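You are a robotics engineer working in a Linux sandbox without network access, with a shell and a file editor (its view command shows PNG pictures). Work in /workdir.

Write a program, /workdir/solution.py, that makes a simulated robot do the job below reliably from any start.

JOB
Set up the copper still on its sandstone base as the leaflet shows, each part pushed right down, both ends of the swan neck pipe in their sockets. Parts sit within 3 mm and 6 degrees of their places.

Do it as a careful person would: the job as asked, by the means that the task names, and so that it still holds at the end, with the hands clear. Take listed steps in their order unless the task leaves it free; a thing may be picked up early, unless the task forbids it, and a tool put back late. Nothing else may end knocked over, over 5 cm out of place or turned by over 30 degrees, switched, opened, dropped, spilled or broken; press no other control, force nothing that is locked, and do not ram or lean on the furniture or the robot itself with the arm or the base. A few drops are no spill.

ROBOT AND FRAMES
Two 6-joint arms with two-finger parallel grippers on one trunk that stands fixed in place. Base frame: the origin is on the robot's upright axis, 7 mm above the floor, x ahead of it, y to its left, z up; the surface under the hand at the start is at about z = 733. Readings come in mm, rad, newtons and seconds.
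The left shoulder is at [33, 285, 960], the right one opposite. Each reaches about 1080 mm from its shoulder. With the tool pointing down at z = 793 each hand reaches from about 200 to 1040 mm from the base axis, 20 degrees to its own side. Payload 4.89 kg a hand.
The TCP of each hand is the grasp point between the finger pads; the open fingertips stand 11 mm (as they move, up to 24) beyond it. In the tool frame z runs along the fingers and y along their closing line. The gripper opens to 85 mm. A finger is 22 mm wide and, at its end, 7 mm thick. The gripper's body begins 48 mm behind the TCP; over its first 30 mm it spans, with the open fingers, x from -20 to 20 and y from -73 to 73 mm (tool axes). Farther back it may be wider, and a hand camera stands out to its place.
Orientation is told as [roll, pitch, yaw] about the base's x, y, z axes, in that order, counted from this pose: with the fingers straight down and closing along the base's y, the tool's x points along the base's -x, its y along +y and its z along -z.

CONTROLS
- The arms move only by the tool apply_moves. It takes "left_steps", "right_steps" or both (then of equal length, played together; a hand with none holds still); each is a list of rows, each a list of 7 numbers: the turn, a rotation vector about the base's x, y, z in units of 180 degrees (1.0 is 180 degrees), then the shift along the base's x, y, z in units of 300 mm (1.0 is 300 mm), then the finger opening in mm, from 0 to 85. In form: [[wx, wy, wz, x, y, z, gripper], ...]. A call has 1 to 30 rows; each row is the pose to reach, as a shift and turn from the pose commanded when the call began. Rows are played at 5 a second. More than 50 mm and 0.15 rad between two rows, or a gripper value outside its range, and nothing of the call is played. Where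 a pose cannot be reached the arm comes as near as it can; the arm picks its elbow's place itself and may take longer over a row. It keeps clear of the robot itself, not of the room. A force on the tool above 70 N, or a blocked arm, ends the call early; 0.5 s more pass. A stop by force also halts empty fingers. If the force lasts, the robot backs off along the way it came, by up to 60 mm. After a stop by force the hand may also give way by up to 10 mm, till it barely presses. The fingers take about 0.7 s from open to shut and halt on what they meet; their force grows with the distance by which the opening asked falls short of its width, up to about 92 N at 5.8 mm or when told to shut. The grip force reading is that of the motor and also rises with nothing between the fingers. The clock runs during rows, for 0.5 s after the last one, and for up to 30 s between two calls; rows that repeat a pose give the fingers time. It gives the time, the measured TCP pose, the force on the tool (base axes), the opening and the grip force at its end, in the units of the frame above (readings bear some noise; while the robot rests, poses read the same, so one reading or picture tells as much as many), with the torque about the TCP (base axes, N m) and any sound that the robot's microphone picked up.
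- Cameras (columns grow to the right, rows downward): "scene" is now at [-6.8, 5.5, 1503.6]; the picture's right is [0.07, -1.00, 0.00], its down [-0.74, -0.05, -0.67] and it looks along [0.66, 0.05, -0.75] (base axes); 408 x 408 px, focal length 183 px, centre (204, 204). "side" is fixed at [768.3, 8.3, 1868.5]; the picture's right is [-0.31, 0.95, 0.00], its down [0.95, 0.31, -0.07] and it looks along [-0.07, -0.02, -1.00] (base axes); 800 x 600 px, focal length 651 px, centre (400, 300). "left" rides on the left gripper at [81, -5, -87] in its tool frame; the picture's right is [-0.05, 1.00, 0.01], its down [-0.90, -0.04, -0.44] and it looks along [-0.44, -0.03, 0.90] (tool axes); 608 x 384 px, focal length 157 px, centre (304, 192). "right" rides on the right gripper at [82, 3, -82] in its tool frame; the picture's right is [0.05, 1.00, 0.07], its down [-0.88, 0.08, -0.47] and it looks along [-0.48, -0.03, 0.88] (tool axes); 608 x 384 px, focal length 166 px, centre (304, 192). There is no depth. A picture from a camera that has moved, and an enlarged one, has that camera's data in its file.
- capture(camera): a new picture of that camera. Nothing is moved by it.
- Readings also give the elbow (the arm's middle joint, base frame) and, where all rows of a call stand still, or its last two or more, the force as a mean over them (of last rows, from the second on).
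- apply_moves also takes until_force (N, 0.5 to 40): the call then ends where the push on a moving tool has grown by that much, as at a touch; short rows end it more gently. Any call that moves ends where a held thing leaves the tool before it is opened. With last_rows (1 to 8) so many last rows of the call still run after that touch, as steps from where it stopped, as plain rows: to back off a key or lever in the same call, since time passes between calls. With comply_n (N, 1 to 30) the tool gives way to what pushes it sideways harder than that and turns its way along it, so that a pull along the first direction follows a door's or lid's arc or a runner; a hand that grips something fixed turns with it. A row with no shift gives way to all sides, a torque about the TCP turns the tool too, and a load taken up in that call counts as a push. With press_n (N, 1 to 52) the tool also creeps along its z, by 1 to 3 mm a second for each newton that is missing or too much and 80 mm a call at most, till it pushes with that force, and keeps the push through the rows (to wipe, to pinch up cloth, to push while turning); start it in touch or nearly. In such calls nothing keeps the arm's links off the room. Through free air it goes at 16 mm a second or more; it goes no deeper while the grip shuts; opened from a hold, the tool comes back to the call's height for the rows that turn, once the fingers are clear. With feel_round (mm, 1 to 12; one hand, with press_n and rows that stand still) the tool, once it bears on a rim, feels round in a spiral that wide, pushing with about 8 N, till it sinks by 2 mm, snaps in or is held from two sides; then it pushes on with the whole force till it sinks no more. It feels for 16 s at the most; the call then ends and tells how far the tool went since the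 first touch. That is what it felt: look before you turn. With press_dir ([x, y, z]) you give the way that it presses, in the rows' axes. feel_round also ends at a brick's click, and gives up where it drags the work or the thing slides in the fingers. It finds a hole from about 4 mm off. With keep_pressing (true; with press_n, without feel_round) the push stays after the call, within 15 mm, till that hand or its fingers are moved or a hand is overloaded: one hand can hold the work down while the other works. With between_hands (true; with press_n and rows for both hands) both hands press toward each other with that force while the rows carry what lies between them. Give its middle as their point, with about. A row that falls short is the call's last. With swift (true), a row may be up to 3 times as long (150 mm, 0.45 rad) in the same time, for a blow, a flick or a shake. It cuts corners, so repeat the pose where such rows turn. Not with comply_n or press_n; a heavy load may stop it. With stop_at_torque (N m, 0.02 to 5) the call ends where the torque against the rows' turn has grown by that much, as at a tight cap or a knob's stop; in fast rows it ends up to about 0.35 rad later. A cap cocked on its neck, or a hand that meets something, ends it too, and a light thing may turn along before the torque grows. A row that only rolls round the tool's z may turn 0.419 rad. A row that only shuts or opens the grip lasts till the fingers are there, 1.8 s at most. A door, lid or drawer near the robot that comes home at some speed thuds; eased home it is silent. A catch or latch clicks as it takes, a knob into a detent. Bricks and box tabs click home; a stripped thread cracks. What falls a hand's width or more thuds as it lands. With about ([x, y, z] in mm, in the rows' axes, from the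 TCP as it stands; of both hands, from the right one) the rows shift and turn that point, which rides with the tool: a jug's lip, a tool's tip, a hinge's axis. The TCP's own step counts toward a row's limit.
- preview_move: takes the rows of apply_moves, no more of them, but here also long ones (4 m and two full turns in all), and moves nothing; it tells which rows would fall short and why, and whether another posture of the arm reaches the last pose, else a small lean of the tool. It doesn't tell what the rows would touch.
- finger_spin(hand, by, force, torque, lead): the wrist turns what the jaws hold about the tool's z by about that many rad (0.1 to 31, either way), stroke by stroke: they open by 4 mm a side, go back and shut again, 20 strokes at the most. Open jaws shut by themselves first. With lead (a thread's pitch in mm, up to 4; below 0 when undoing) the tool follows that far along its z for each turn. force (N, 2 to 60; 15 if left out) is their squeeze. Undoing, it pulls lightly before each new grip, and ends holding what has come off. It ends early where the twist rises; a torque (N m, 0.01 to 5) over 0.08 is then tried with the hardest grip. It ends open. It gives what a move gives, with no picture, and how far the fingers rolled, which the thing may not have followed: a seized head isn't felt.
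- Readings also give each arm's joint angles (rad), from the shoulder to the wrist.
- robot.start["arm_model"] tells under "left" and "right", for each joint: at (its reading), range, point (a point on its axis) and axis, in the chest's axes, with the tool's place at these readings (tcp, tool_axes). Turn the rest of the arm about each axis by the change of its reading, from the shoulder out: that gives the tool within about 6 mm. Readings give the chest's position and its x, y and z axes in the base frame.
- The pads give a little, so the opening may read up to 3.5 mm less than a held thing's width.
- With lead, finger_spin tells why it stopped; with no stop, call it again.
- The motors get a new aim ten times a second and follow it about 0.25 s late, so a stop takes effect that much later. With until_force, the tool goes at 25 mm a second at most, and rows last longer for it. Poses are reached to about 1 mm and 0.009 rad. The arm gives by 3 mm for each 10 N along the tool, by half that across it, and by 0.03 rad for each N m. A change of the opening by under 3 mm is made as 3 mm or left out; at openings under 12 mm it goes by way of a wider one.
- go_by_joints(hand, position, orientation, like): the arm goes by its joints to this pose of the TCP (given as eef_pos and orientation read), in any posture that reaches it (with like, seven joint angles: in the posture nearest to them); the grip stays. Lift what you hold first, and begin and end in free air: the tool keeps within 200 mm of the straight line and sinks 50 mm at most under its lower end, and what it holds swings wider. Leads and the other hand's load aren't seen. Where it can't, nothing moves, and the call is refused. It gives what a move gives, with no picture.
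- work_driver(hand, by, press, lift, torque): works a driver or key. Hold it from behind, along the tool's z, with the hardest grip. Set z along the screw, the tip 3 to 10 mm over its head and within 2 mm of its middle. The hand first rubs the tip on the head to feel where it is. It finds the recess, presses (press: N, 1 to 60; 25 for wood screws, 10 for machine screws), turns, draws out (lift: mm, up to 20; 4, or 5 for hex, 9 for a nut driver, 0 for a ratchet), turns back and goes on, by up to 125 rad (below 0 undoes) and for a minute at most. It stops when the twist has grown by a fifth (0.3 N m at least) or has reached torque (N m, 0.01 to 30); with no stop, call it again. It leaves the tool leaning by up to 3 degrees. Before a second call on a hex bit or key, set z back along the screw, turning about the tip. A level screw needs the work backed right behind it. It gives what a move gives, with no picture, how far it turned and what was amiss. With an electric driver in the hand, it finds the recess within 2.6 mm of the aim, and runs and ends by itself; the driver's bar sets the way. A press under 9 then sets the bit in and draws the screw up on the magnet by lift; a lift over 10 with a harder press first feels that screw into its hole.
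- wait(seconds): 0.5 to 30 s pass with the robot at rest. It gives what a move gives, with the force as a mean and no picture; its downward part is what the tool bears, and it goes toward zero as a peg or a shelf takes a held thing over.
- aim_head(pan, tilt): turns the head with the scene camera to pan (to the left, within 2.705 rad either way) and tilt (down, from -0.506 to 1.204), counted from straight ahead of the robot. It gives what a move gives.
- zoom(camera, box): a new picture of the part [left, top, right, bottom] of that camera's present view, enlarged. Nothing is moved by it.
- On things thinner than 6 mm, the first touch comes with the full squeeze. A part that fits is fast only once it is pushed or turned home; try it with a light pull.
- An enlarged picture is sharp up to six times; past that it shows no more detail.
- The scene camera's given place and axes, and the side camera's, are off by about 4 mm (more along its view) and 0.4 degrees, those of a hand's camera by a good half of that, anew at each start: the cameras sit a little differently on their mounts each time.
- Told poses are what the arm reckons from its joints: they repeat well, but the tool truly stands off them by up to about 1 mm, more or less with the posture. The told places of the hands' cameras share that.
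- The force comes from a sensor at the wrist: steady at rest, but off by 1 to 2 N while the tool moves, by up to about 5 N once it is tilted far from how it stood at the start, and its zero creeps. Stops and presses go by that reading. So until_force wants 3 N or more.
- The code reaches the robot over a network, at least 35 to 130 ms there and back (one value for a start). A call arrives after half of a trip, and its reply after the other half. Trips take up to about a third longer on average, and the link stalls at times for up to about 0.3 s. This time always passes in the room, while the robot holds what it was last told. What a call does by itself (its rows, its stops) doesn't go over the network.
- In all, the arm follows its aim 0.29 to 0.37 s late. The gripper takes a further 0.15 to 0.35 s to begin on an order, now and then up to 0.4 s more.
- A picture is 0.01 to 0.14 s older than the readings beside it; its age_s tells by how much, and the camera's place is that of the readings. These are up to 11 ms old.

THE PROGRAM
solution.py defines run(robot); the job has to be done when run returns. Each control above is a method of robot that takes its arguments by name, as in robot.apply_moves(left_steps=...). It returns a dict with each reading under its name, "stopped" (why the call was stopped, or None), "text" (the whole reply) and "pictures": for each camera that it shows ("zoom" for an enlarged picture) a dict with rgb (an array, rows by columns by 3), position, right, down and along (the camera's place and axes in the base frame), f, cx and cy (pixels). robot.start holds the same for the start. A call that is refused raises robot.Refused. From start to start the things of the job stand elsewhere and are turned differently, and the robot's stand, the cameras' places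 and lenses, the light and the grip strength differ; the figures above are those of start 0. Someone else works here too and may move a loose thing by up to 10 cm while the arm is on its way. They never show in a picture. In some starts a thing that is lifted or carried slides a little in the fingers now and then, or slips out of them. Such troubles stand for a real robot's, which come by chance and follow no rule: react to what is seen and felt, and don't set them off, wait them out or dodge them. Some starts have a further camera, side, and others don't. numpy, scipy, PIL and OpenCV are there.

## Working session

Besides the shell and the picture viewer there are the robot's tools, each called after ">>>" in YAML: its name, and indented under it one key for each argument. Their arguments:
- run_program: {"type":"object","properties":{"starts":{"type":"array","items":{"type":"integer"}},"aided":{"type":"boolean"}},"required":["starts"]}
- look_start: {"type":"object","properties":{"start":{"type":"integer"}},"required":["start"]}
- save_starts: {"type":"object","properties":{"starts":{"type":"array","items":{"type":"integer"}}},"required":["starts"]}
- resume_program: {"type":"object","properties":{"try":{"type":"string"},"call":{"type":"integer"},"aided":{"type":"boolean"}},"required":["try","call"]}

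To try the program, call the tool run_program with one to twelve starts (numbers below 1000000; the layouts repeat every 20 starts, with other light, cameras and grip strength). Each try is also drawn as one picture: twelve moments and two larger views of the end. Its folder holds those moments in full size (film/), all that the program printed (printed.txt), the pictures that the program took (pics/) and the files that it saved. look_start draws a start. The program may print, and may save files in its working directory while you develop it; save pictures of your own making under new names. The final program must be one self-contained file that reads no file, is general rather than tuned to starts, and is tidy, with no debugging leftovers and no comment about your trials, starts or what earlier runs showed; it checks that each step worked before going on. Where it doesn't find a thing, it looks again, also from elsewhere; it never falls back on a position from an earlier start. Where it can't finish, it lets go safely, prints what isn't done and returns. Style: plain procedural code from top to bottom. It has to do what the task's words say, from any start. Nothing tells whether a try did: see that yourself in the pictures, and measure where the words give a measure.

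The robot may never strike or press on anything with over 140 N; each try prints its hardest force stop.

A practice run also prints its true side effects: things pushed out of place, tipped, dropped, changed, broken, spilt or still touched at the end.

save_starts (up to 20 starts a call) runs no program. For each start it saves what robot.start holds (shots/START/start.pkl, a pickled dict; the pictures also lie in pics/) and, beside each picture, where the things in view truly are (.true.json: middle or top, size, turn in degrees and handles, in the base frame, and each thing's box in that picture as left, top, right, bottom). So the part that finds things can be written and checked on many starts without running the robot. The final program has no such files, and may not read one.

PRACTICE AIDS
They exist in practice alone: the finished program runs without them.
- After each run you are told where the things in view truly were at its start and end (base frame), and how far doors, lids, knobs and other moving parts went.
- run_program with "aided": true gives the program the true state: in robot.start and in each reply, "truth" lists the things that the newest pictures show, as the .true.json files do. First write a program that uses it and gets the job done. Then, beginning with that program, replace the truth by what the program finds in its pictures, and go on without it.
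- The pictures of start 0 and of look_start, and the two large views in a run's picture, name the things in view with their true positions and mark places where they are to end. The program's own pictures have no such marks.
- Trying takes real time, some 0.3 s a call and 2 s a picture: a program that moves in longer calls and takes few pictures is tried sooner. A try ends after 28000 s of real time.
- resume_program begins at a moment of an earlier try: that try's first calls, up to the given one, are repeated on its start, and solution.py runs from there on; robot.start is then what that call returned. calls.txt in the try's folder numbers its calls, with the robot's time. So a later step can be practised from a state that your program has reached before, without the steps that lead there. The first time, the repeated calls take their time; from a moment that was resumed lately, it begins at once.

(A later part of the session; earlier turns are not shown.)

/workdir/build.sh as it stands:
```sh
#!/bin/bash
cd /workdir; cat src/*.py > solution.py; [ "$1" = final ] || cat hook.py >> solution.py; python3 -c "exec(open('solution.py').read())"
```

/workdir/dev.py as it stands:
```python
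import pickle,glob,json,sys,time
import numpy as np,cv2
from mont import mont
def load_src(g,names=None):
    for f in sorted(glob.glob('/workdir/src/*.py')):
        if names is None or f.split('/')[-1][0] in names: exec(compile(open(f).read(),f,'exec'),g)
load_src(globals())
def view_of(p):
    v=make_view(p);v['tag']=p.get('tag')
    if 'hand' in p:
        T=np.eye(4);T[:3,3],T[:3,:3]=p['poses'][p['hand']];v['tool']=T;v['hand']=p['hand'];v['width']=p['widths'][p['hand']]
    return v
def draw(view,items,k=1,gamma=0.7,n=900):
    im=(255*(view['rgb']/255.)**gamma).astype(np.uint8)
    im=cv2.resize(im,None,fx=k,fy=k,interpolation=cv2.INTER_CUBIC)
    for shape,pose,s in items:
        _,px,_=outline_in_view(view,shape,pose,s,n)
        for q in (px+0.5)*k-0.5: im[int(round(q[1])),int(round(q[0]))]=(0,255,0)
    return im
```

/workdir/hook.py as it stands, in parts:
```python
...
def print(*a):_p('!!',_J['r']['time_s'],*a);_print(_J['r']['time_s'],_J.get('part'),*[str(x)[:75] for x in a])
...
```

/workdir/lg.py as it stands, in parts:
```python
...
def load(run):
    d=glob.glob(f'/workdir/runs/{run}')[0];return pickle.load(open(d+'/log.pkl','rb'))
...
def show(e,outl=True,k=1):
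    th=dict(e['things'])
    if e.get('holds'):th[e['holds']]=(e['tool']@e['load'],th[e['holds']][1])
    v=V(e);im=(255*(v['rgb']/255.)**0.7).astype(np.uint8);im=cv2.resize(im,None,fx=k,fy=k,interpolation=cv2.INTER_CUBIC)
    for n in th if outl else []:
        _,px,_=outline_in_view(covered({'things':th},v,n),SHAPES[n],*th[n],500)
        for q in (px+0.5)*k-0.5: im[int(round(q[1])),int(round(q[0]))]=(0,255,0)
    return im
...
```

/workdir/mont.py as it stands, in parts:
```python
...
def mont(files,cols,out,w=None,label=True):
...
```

```bash
cd /workdir && cat runs/015_start122/trace.txt | cut -c1-110 | tail -n +9 | grep -v "check_load pipe"; python3 - <<'E'
from lg import *
L=load('015_start122');print([(i,e['tag']) for i,e in enumerate(L)])
mont([show(e) for e in L[7:]],3,'/tmp/a.png',600)
E
```

```text
    2 refind T base 0.97 [-0.2  0.3 -0. ] 0.999
    3 check_seated T dome 0.98 [-0.6  0.2  0.4] 1.000
    3 check_seated dome 0.98 [-0.1 -0.3  0.4] 1.000
    4 refind T base 0.95 [ 0.4 -0.4  0. ] 1.000
    5 check_seated T cooler 0.93 [-0.4  1.  -0. ] 1.000
    5 check_seated cooler 0.93 [-0.9  0.1 -0. ] 1.000
    6 head_view base 0.94 [ 5.2  3.9 -0. ] 1.000
    6 FIND pipe 0.88 [ 737.5 -143.3  737.1] 87
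307.0 GRIP pipe right [646.5 -95.4 761.9] yaw 94 lean -1
    7 refind T pipe 0.55 [0.3 0.2 4.4] 1.000
    7 refind pipe 0.93 [ 5.8 -0.2 -2.9] 1.000
    7 refind T base 1.00 [-0.4  0.4 -0. ] 1.000
314.2 GRIP pipe right [ 658.6 -181.8  760.9] yaw 94 lean 0
    8 refind T pipe 0.94 [ 0.4  0.2 -1.8] 1.000
    8 refind T base 0.94 [ 0.  -0.5 -0. ] 1.000
    8 refind T holder 0.96 [-0.8 -0.   0. ] 0.995
315.9 GRIP pipe right [ 658.3 -183.2  760.9] yaw 95 lean 0
    lower 8 False z 761.2 dev [0.4 0.2 0.3] [1.0, -0.8, -0.9]
    9 take T pipe 0.94 [ 0.9  2.  -0.8] 1.000
    9 take pipe 0.94 [ 0. -0. -0.] 1.000
    ease dev [-0.1 -0.1 -0.1]
    10 check_load T pipe 0.96 [ 0.9  1.2 -1.2] 1.000
    load change [-0.9 -0.   1.7] [-0.2 -0.5 -0.6] w 9.6
327.3 GRIP pipe left [ 480.3    4.7 1066. ] yaw -1 lean 4
    ease dev [-0.2 -0.4 -0.2]
    11 check_load T pipe 0.68 [ 0.7 -0.1  0. ] 1.000
    load change [-0.7  0.1 -0. ] [ 0.  -0.1 -0.3] w 16.6
    11 refind T base 0.90 [-0.1  0.1  0. ] 1.001
    11 check_seated T dome 0.87 [ 0.4  1.4 -0.1] 1.000
    11 check_seated dome 0.87 [ 0.3  1.1 -0.1] 1.000
    11 check_seated T cooler 0.88 [ 0.  -0.1  0.1] 1.000
    11 check_seated cooler 0.91 [-1.   0.3  0.1] 1.000
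    12 check_load T pipe 0.70 [-0.1  0.1 -0.1] 1.000
    load change [0.1 0.1 0.1] [-0.  -0.  -0.1] w 16.6
    13 check_roll pipe 0.84 [11.6  2.1 -5.1] 1.000
    ROLL [ 1.2 -0.   0.2]
    ease dev [ 0.4  0.3 -0.4]
    lower 4 True z 996.7 dev [0.1 0.1 0. ] [-0.2, -0.4, 0.8]
    lower 15 True z 996.0 dev [ 0.6 -0.1  0. ] [0.3, 0.2, 1.2]
    HIGH pipe -1.1 355.0
    14 check_seated T pipe 0.61 [-1.4 -0.6 -0.2] 1.000
    14 check_seated pipe 0.61 [-0.  -1.6 -0.2] 1.000
!! 362.3 {'column', 'burner', 'flask', 'dome', 'bracket', 'cooler', 'pipe', 'pot', 'stove'}
[(0, 'look_before_taking'), (1, 'take'), (2, 'check_base'), (3, 'inspect'), (4, 'check_base'), (5, 'inspect'), (6, 'head'), (7, 'look_before_taking'), (8, 'look_before_taking'), (9, 'take'), (10, 'hand_over'), (11, 'check_base'), (12, 'insert'), (13, 'headclose'), (14, 'install')]
```

View /tmp/a.png

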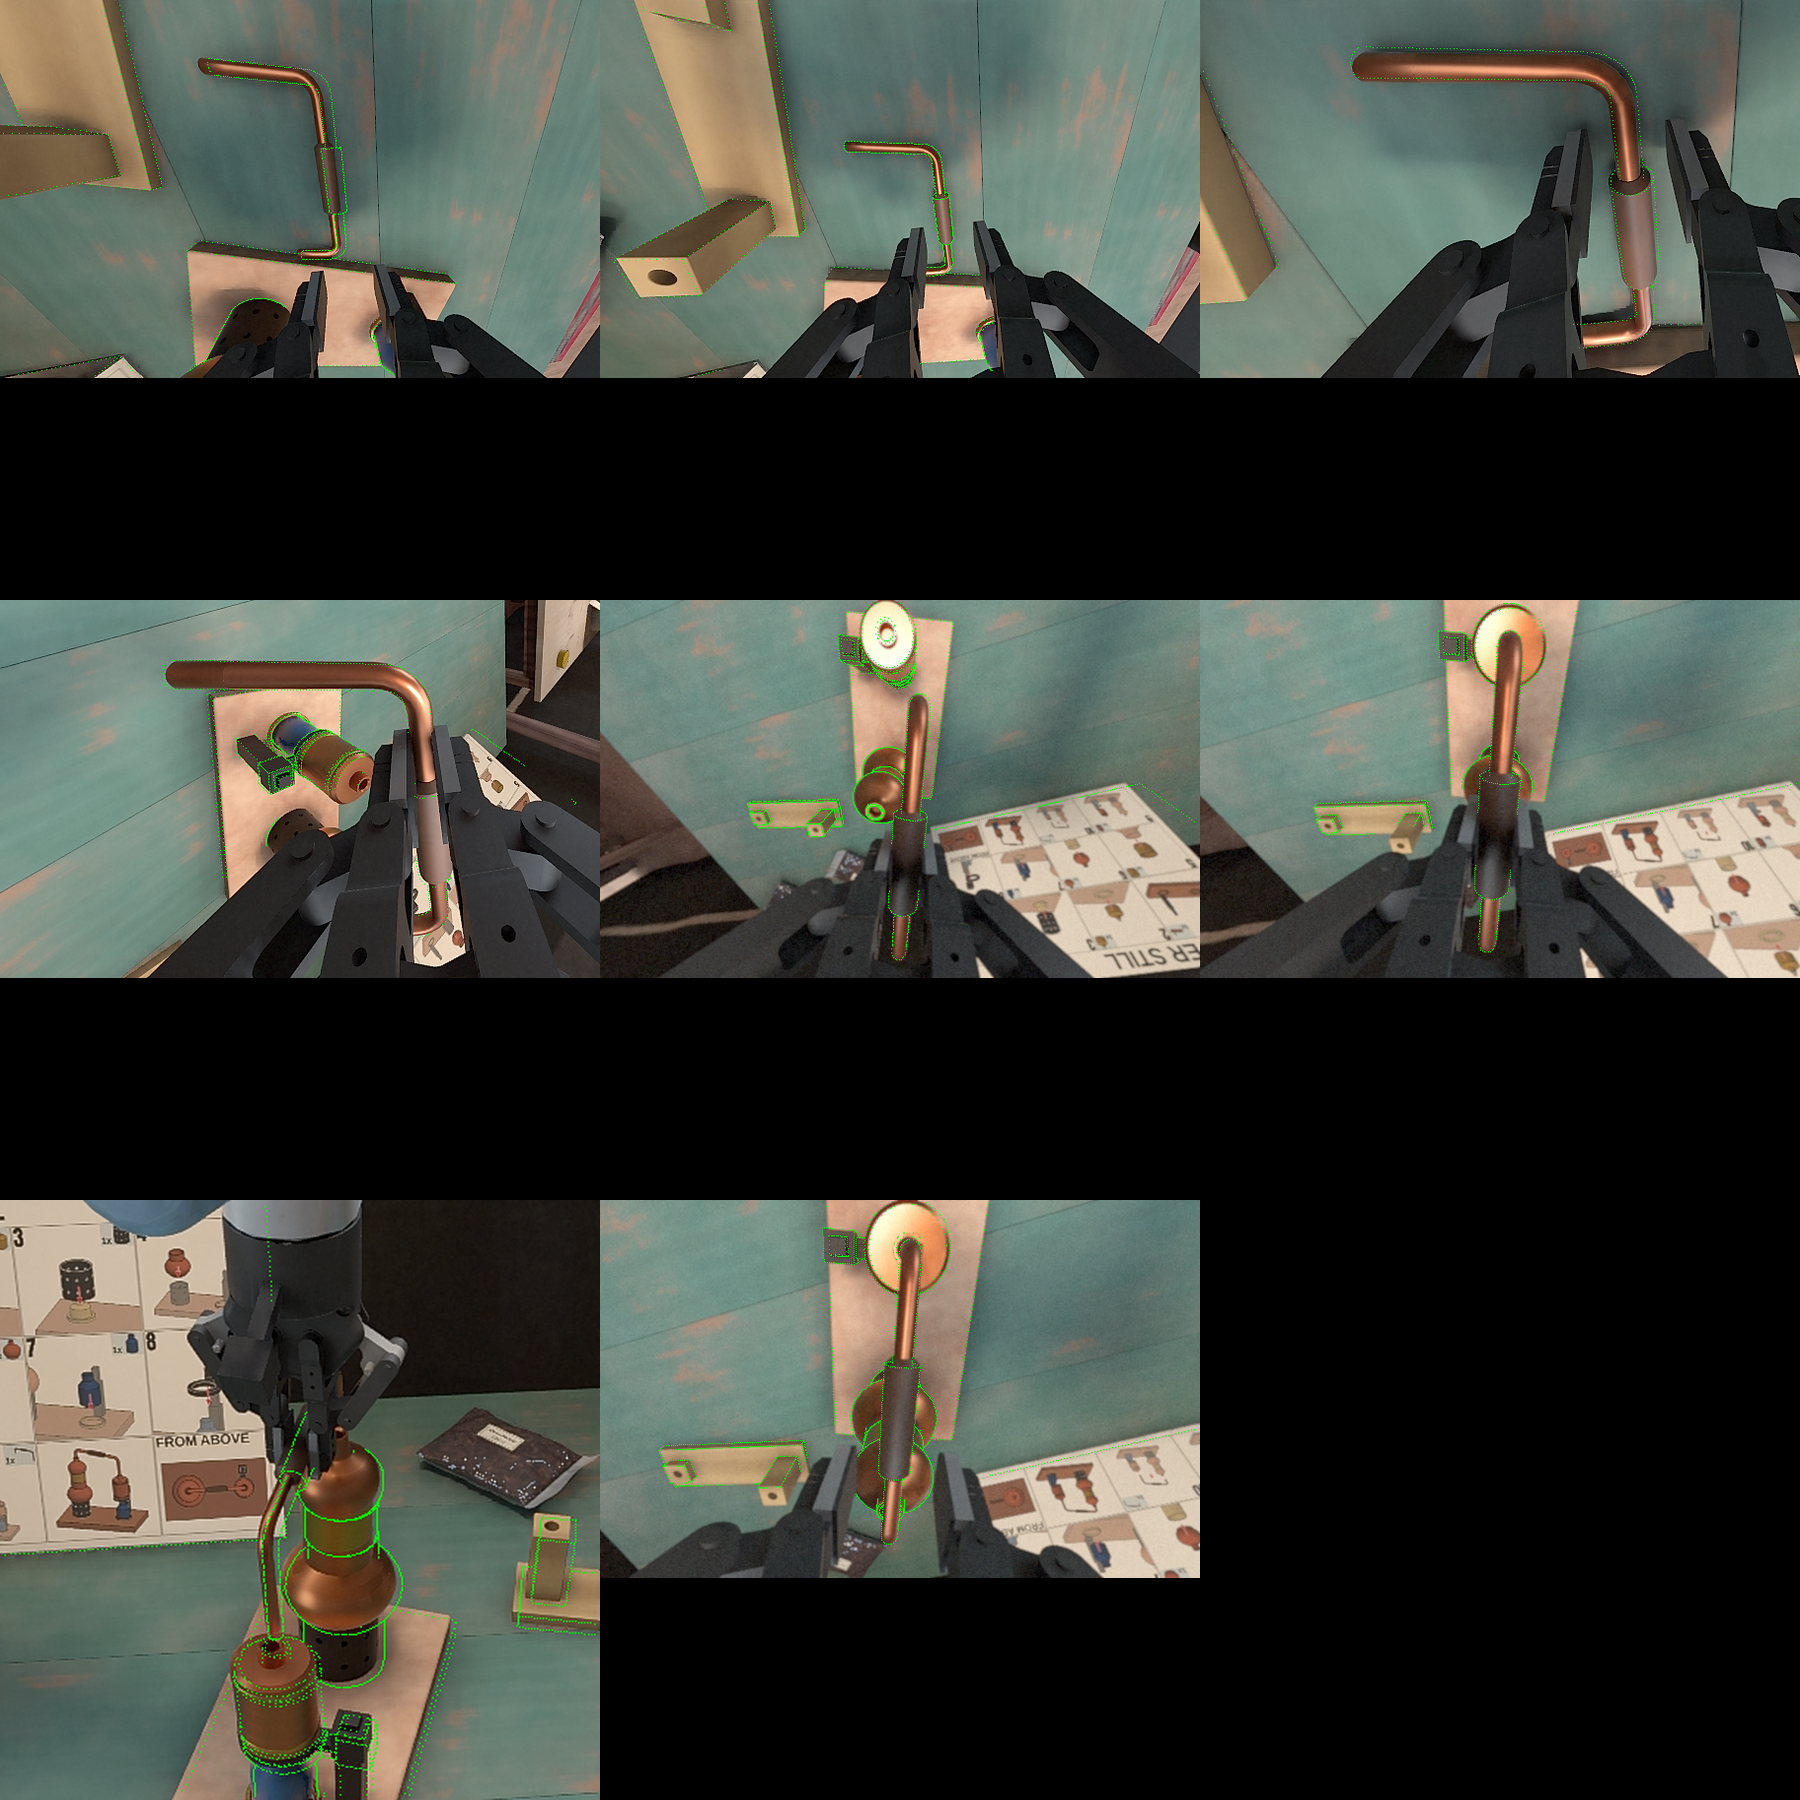

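```bash
cd /workdir && ./build.sh && wc -l solution.py src/*.py && cat src/i_job.py
```

```text
  1429 solution.py
    76 src/a_head.py
    66 src/b_mesh.py
    69 src/c_shapes.py
   105 src/d_fit.py
   142 src/e_find.py
   115 src/f_room.py
    83 src/g_move.py
   262 src/h_look.py
   446 src/i_job.py
  2793 total


# ---------------------------------------------------------------- choosing a grip

SPINS = np.radians(range(0, 360, 15))
HOVER = 90


def seat_of(job, name):
    """Where a part is to end: in the mouths that take it, as near to its place on the base as their play allows."""
    part, scale, things = PARTS[name], job["scale"], job["things"]
    mouths = np.array([apply(things[host][0], scale * np.array(point)) for host, point in part["mouths"].items()])
    x, y, _ = mouths[-1] - mouths[0]
    yaw = np.arctan2(y, x) if len(mouths) > 1 else yaw_of(things["base"][0]) + (part["yaw"] or 0)
    place = apply(things["base"][0], scale * np.array(part["place"]))
    off = (mouths.mean(0) - place) * [1, 1, 0]
    return make_pose(place + unit(off) * max(np.linalg.norm(off) - 0.5 * is_round(name), 0), yaw)


def pipe_sleeve(job):
    """The pose of the pipe's sleeve in the pipe's frame, with x along it."""
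    return nudge(np.eye(4), [0, 0, 82.6 * job["scale"]], [0, 0.127, 0])


def places_in_seat(job, hand, name):
    """The poses in which a part may be put in, each with its cost."""
    return [(0, nudge(seat_of(job, name), about=[0, 0, spin])) for spin in (SPINS if is_round(name) else [0])]


def places_aside(job, hand, name):
    """The poses in which a part may be set down, each with its cost: upright, nearly so, or half way there."""
    if name == "pipe":
        return [(0, raised(job["things"]["holder"][0], 14 * job["scale"]))]
    spots = np.array([(x, y * hand["side"], job["table"]) for x in range(420, 761, 30) for y in range(-150, 451, 30)])
    free = obstacles(job, name).query(spots)[0]
    spot = spots[np.argmin(np.linalg.norm(spots - middle_of(job, name), axis=1) - 8 * np.minimum(free, 130))]
    tilts = [(0, 0)] + [(8, 17), (8, -17)] * is_round(name) + [(40, 90)] * int(tilt_of(job["things"][name][0]) > 2)
    return [(cost, pose) for cost, tilt in tilts for pose in lying_poses(job, name, spot, tilt)]


def places_between(job, hand, name):
    """The poses in which a hand may hold the pipe out, with its top leaning toward the other hand."""
    middle = [480, 0, job["table"] + 330]
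    leaning = [nudge(make_pose(middle, yaw), about=[hand["side"] * np.pi / 4, 0, 0]) for yaw in (0, 0.4, -0.4)]
    return [(cost, nudge(pose, about=[0, 0, spin]) @ np.linalg.inv(pipe_sleeve(job)))
            for cost, pose in zip((0, 2, 2), leaning) for spin in (0, np.pi)]


def top_grips(job, name):
    """Yields the ways to hold a part by its sides: a cost, the tool's pose in the part's frame, and the width held."""
    tips, width = PARTS[name]["tips"] * job["scale"], PARTS[name]["width"] * job["scale"]
    spins = [(0, 0)] if is_round(name) else [(0, 0), (3 if name == "bracket" else 0, np.pi)]
    most = 0.75 + tilt_of(job["things"][name][0])
    for lean in sorted(np.arange(-2.5, 2.6, 0.25), key=abs):
        for cost, spin in spins if abs(lean) <= most else []:
            pivot = tool_pose([0, 0, tips + 9 * abs(np.cos(lean)) + 11 * abs(np.sin(lean))], spin)
            yield cost, nudge(nudge(pivot, about=[0, lean, 0]), [0, 0, 9 - finger_reach(width)]), width


def cross_grips(job, name):
    """Like top_grips, for the pipe when it lies flat: across its tube, leaving the sleeve free."""
    width = 8.8 * job["scale"]
    for lean, overlap in ((0, 6), (0.25, 3.4), (-0.25, 3.4)):
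        for along in (43, -43):
            for roll, spin in ((0.5, 0), (0.5, 1), (-0.5, 0), (-0.5, 1)):
                pivot = nudge(pipe_sleeve(job), [along, 0, 0], [roll * np.pi, 0, 0])
                pivot = nudge(nudge(pivot, about=[0, 0, spin * np.pi]), about=[0, lean, 0])
                yield 20 * abs(lean), nudge(pivot, [0, 0, overlap * job["scale"] - finger_reach(width)]), width


def peek_pose(name, tool):
    """A pose above and beside this one, from which the camera sees past the held part to its seat."""
    ahead, aside, above = (60, 35, 75) if name == "pipe" else (45, 0, PARTS[name]["depth"] + 55)
    return make_pose(turn([0, 0, yaw_of(tool)]) @ [ahead + 60 * tool[2, 0], aside, above]) @ tool


def effort(job, room, hand, tool, above, opening):
    """What it costs a hand to come to a tool pose by way of the pose above."""
    lean = np.pi - tilt_of(tool)
    cost = 5 * lean + max(strain(hand, tool), strain(hand, above)) if lean < 1.2 else np.inf
    if cost < np.inf:
        cost += crowding(job, room, hand, tool, min(opening, 85))
        cost += 0.25 * abs(posture(hand, tool)[1] - posture(hand, hand["aim"])[1])
    return cost


def best_place(job, room, hand, name, load, width, places):
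    """The least cost of bringing a part so held to one of the places, and that place's number."""
    tools = [(cost, pose @ np.linalg.inv(load)) for cost, pose in places]
    costs = [cost + effort(job, room, hand, tool, peek_pose(name, tool), width + 14) for cost, tool in tools]
    return min(costs), int(np.argmin(costs))


def best_grip(job, name, grips_for, places_for):
    """The easiest way for a free hand to take a part and bring it to a place: hand, tool pose, load and width."""
    pose, room = job["things"][name][0], obstacles(job, name)
    spins = [0] if not is_round(name) else SPINS if abs(pose[2, 2]) > 0.9 else [0, np.pi]
    least, best = np.inf, None
    for hand in job["hands"].values():
        places = places_for(job, hand, name)
        for extra, grip, width in [] if hand["holds"] else grips_for(job, name):
            tools = [nudge(pose, about=[0, 0, spin]) @ grip for spin in spins]
            costs = [effort(job, room, hand, tool, raised(tool, HOVER), width + 20) + distance(hand["aim"], tool) / 600
                     + 10 * sum(alike(tool, other) for other in hand["failed"]) for tool in tools]
            cost, load = extra + min(costs), np.linalg.inv(grip)
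            if cost < least:
                cost += best_place(job, room, hand, name, load, width, places)[0]
            if cost < least:
                least, best = cost, (hand, tools[np.argmin(costs)], load, width)
    if best is None:
        raise RuntimeError(f"no hand can take the {name} where it is to go")
    return best


def choose_place(job, hand, places_for):
    """The number of the easiest place for the held part."""
    name = hand["holds"]
    places = places_for(job, hand, name)
    cost, number = best_place(job, obstacles(job, name), hand, name, hand["load"], hand["held_width"], places)
    if cost == np.inf:
        raise RuntimeError(f"the {name} can't be put down as it is held")
    return number


# ---------------------------------------------------------------- taking and letting go

def marker_of(job, name):
    """The thing by which a part is found."""
    return "holder" if name == "pipe" and job["pipe in holder"] else name


def look_before_taking(job, hand, name):
    """Finds a part and its neighbours anew from above."""
    name = marker_of(job, name)
    view = look(job, hand, spots_of(job, name), 125)
    if not refind(job, view, name, 150):
        del job["things"][name]
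        raise RuntimeError(f"the {name} is not where it was")
    for other in list(job["things"]):
        loose = other not in (name, "leaflet", "pipe", *job["seated"])
        if loose and in_picture(view, project(view, spots_of(job, other))).mean() > 0.8:
            refind(job, view, other, 0)


def back_off(job, hand):
    """Draws the open fingers back along their length and then upward."""
    back = nudge(hand["aim"], [0, 0, -36])
    go(job, hand, line(hand["aim"], back, 12) + line(back, raised(back, 25)))


def close_on(job, hand, name, load, width):
    """Shuts the fingers and checks that they hold the part. The hand's load is the part's pose in the tool frame."""
    set_fingers(job, hand, 0)
    if not max(width - 6, 3) < hand["width"] < width + 3:
        hand["failed"].append(hand["aim"])
        set_fingers(job, hand, min(width + 20, 85))
        back_off(job, hand)
        raise RuntimeError(f"the fingers didn't close on the {name}")
    hand.update(holds=name, load=load, held_width=width, misses=0)


def take(job, name, grips_for, places_for):
    """Picks a part up so that it can go to one of its places. Gives the hand that holds it."""
    hand, grip, load, width = best_grip(job, name, grips_for, places_for)
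    for _ in range(4):
        make_way(job, hand)
        hand["opening"] = min(width + 20, 85)
        travel(job, hand, raised(grip, HOVER))
        look_before_taking(job, hand, name)
        hand, grip, load, width = best_grip(job, name, grips_for, places_for)
        if distance(hand["aim"], at_height(grip, hand["aim"][2, 3])) < 40:
            break
    else:
        raise RuntimeError(f"the {name} doesn't stay in one place")
    come_down(job, hand, at_height(grip, max(spots_of(job, name)[:, 2].max() + 24, grip[2, 3] + 20)))
    if lower(job, hand, grip[2, 3], 8, 4) and hand["tool"][2, 3] > grip[2, 3] + 3:
        hand["failed"].append(grip)
        raise RuntimeError(f"the fingers met something on their way down to the {name}")
    view = covered(job, look(job, hand, spots_of(job, name), 15), name)
    freedom = ANY_POSE if name in job["fallen"] else CLOSE_UP
    score, pose, size = track(view, SHAPES[name], job["things"][name][0], job["scale"], freedom, 2)
    if score < max(FAINT, search(view, SHAPES[name], [pose], job["scale"], 24, 1.5, freedom)[0] - 0.15):
        raise RuntimeError(f"the {name} is not between the fingers")
    job["things"][name] = (pose, size)
    load[[0, 2], 3] = (np.linalg.inv(hand["tool"]) @ pose)[[0, 2], 3]
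    close_on(job, hand, name, load, width)
    job["pipe in holder"] &= name != "pipe"
    ease(job, hand, raised(hand["aim"], 24))
    return hand


def release(job, hand):
    name = hand["holds"]
    job["things"][name] = (hand["tool"] @ hand["load"], job["things"][name][1])
    job["fallen"].add(name)
    hand["holds"] = None
    set_fingers(job, hand, hand["held_width"] + 14)
    back_off(job, hand)


def hand_over(job, giver):
    """Passes the pipe to the other hand, which takes it by its sleeve. Gives that hand."""
    make_way(job, giver)
    place = places_between(job, giver, "pipe")[choose_place(job, giver, places_between)][1]
    travel(job, giver, place @ np.linalg.inv(giver["load"]))
    check_load(job, giver, look(job, giver, held_spots(job, giver), 20))
    taker, grip, load, width = best_grip(job, "pipe", top_grips, places_in_seat)
    taker["opening"] = width + 20
    travel(job, taker, nudge(grip, [0, 0, -HOVER]))
    ease(job, taker, grip)
    close_on(job, taker, "pipe", load, width)
    release(job, giver)
    make_way(job, taker)
    return taker


# ---------------------------------------------------------------- checking

def held_spots(job, hand):
    return apply(hand["tool"] @ hand["load"], SHAPES[hand["holds"]]["spots"] * job["scale"])


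def held_across(hand):
    return abs(hand["load"][2, 1]) > 0.7


def check_load(job, hand, view):
    """Finds how the part now lies in the fingers, in which it may have slid and turned."""
    name, tool = hand["holds"], hand["tool"]
    shape, size = SHAPES[name], job["things"][name][1]
    freedom = IN_HAND if name == "pipe" and not held_across(hand) else ASKEW_IN_HAND
    slid = kept = track(view, shape, tool @ hand["load"], size, freedom if name == "pipe" else IN_HAND, 1, tool)
    for depths, most, span in (((0, 20), 0.42, 14), ((0,), 0.12, 6)):
        poses = [nudge(tool, [0, 0, depth], [0, angle, 0]) @ np.linalg.inv(tool) @ slid[1]
                 for depth in depths for angle in np.linspace(-most, most, 13)]
        slid = best_of([slid, search(view, shape, poses, size, span, span / 12, freedom, tool)])
    score, pose, _ = slid if slid[0] > kept[0] + 0.06 else kept
    if score < FAINT:
        raise RuntimeError(f"the {name} doesn't show in the fingers")
    hand["load"], job["things"][name] = np.linalg.inv(tool) @ pose, (pose, size)


def check_roll(job, hand):
    """Has the head see how far the pipe has rolled about its sleeve, since the hand's camera sees it edge on."""
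    view = covered(job, head_close_up(job, hand, held_spots(job, hand)), "pipe")
    sleeve, back = hand["tool"] @ hand["load"] @ pipe_sleeve(job), np.linalg.inv(pipe_sleeve(job))
    poses = [nudge(sleeve, about=[roll, 0, 0]) @ back for roll in np.linspace(-0.3, 0.3, 21)]
    score, pose, _ = search(view, SHAPES["pipe"], poses, job["scale"], 30, 1.5, ROLLING)
    if score > FAINT:
        roll = turn_between(sleeve @ back, pose) @ sleeve[:3, 0]
        hand["load"] = nudge(hand["load"] @ pipe_sleeve(job), about=[roll, 0, 0]) @ back


def check_base(job, hand):
    """Finds the base anew, and what the hand holds. Gives the view."""
    points = np.r_[spots_of(job, "base"), held_spots(job, hand)] if hand["holds"] else spots_of(job, "base")
    for margin, span in ((20, 0), (130, 150)):
        view = look(job, hand, points, margin)
        if hand["holds"]:
            check_load(job, hand, view)
        if refind(job, view, "base", span):
            return view
    raise RuntimeError("the base is not where it was")


def check_seated(job, view, name):
    """Whether the view shows a part in its seat. Notes that, and just where it is."""
    view, shape, seat, scale = covered(job, view, name), SHAPES[name], seat_of(job, name), job["scale"]
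    pose = at_height(job["things"][name][0], seat[2, 3])
    score, pose, _ = best_of([track(view, shape, pose, scale, IN_SEAT, 1.5),
                              search(view, shape, [pose, seat], scale, 5, 1, IN_SEAT)])
    if score > FAINT and distance(pose, seat) < 3 and tilt_of(pose) < 0.08:
        job["things"][name] = (pose, scale)
        job["seated"].add(name)
    else:
        job["seated"].discard(name)
    return name in job["seated"]


def inspect(job, hand):
    """Looks at the topmost part on each side of the still, and on down as long as they are out of their seats."""
    for stack in (("dome", "column", "pot", "stove", "burner"), ("cooler", "bracket", "flask")):
        for name in stack:
            tool = viewpoint(job, hand, middle_of(job, name), 120) if name in job["seated"] else None
            if tool is not None:
                travel(job, hand, tool)
                check_base(job, hand)
                if check_seated(job, look(job, hand, spots_of(job, name), 20), name):
                    break


# ---------------------------------------------------------------- putting a part in

def push_home(job, hand, goal):
    """Lowers the held part gently, stirs it if it meets a rim, and pushes it once it is in. Gives how high it stays."""
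    height, free_force = goal[2, 3], hand["force"][2]
    lower(job, hand, height - 8, 4, 1.5)
    if hand["tool"][2, 3] > height + 2:
        stir(job, hand, max(free_force + 3.5, 1))
    for force in (15, 30) if hand["tool"][2, 3] < height + PARTS[hand["holds"]]["depth"] - 3 else ():
        if not lower(job, hand, height - 6 - 0.6 * force, force, 2):
            raise RuntimeError(f"the {hand['holds']} met nothing in its seat")
        if hand["tool"][2, 3] < height + 1.5:
            break
    return hand["tool"][2, 3] - height


def insert(job, hand):
    """Brings the held part to its seat and pushes it right down."""
    name = hand["holds"]
    entry = PARTS[name]["depth"] * job["scale"] + 12
    number = choose_place(job, hand, places_in_seat)

    def goal():
        return places_in_seat(job, hand, name)[number][1] @ np.linalg.inv(hand["load"])

    travel(job, hand, peek_pose(name, goal()))
    view = check_base(job, hand)
    for host in PARTS[name]["mouths"]:
        if host != "base" and not check_seated(job, view, host):
            raise RuntimeError(f"the {host} doesn't show in its seat")
    come_down(job, hand, raised(goal(), entry))
    check_load(job, hand, look(job, hand, held_spots(job, hand), 15))
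    if name == "pipe":
        check_roll(job, hand)
    ease(job, hand, raised(goal(), entry - 6))
    high = push_home(job, hand, goal())
    if high > 2.8:
        ease(job, hand, raised(hand["aim"], entry), 5)
        raise RuntimeError(f"the {name} stops {high:.0f} mm short of its seat")


def set_down(job, hand):
    """Sets the held part down on a free spot of the table, or the pipe in its holder."""
    name = hand["holds"]
    place = places_aside(job, hand, name)[choose_place(job, hand, places_aside)][1]
    travel(job, hand, raised(place, 40) @ np.linalg.inv(hand["load"]))
    try:
        check_load(job, hand, look(job, hand, held_spots(job, hand), 15))
    except RuntimeError as trouble:
        print(f"Trouble: {trouble}.")
    if name == "pipe":
        check_roll(job, hand)
    goal = place @ np.linalg.inv(hand["load"])
    travel(job, hand, raised(goal, 20))
    if name == "pipe":
        job["pipe in holder"] = push_home(job, hand, goal) < 4
    else:
        lower(job, hand, goal[2, 3] - 20, 5, 3)
    release(job, hand)


# ---------------------------------------------------------------- the job

def loaded_hand(job):
    """The hand that still has a part between its fingers, if any. After a slip, the still is looked over."""
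    for hand in job["hands"].values():
        name = hand["holds"]
        if name:
            set_fingers(job, hand, 0)
            if hand["width"] > 3:
                return hand
            hand["holds"], seat = None, seat_of(job, name)
            job["fallen"].add(name)
            job["things"][name] = (seat, job["scale"])
            if distance(at_height(hand["tool"] @ hand["load"], seat[2, 3]), seat) > 20:
                del job["things"][name]
            make_way(job, hand)
            inspect(job, hand)
    return None


def fetch(job, name):
    """Takes a part from wherever it now is, and stands it up first if it has fallen over. Gives the hand."""
    marker = marker_of(job, name)
    if marker not in job["things"] and survey(job, head_view(job, head_picture(job)), [marker]):
        raise RuntimeError(f"the {marker} is nowhere to be seen")
    tilt = tilt_of(job["things"][name][0])
    if name == "pipe" and tilt > 0.8:
        return take(job, name, cross_grips, places_between)
    if name != "pipe" and tilt > 0.45:
        set_down(job, take(job, name, top_grips, places_aside))
    return take(job, name, top_grips, places_in_seat)


def install(job, name):
    """One attempt to put a part in its seat."""
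    hand = loaded_hand(job)
    if hand and not held_across(hand) and (hand["holds"] != name or hand["misses"] >= 3):
        set_down(job, hand)
    if not hand or not hand["holds"]:
        hand = fetch(job, name)
    if held_across(hand):
        hand = hand_over(job, hand)
    hand["misses"] += 1
    insert(job, hand)
    release(job, hand)
    if not check_seated(job, look(job, hand, spots_of(job, name), 20), name):
        raise RuntimeError(f"the {name} doesn't sit right")


def assemble(job):
    """Puts in the first part that is missing, again and again."""
    attempts = dict.fromkeys(PARTS, 0)
    while job["seated"] != set(PARTS):
        name = next(name for name in PARTS if name not in job["seated"])
        attempts[name] += 1
        if attempts[name] > 10:
            raise RuntimeError(f"the {name} won't go in")
        try:
            install(job, name)
        except RuntimeError as trouble:
            print(f"Trouble: {trouble}.")


def clear_hands(job):
    hand = loaded_hand(job)
    if hand:
        set_down(job, hand)
    make_way(job, None)


def begin(robot):
    """All that the program knows, in one dict; things maps a name to a pose and a scale."""
    job = {"robot": robot, "hands": {"left": {"side": 1}, "right": {"side": -1}}, "things": {}, "seated": set(),
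           "fallen": set(), "table": 740.0, "scale": 1.0, "pipe in holder": True}
    note(job, robot.start)
    for name, hand in job["hands"].items():
        lens = make_view(robot.start["pictures"][name])
        hand.update(name=name, aim=hand["tool"], opening=85, holds=None, failed=[], lens=lens,
                    mount=np.linalg.inv(hand["tool"]) @ lens["pose"])
    robot.aim_head(pan=0.0, tilt=0.82)
    job["head"] = make_view(robot.capture(camera="scene")["pictures"]["scene"])
    return job


def run(robot):
    job = begin(robot)
    for stages in ((learn_scene, assemble), (clear_hands,)):
        try:
            for stage in stages:
                stage(job)
        except (RuntimeError, robot.Refused) as trouble:
            print(f"Stopped: {trouble}.")
    missing = [name for name in PARTS if name not in job["seated"]]
    print("Not done: " + ", ".join(missing) if missing else "The still is set up.")
```

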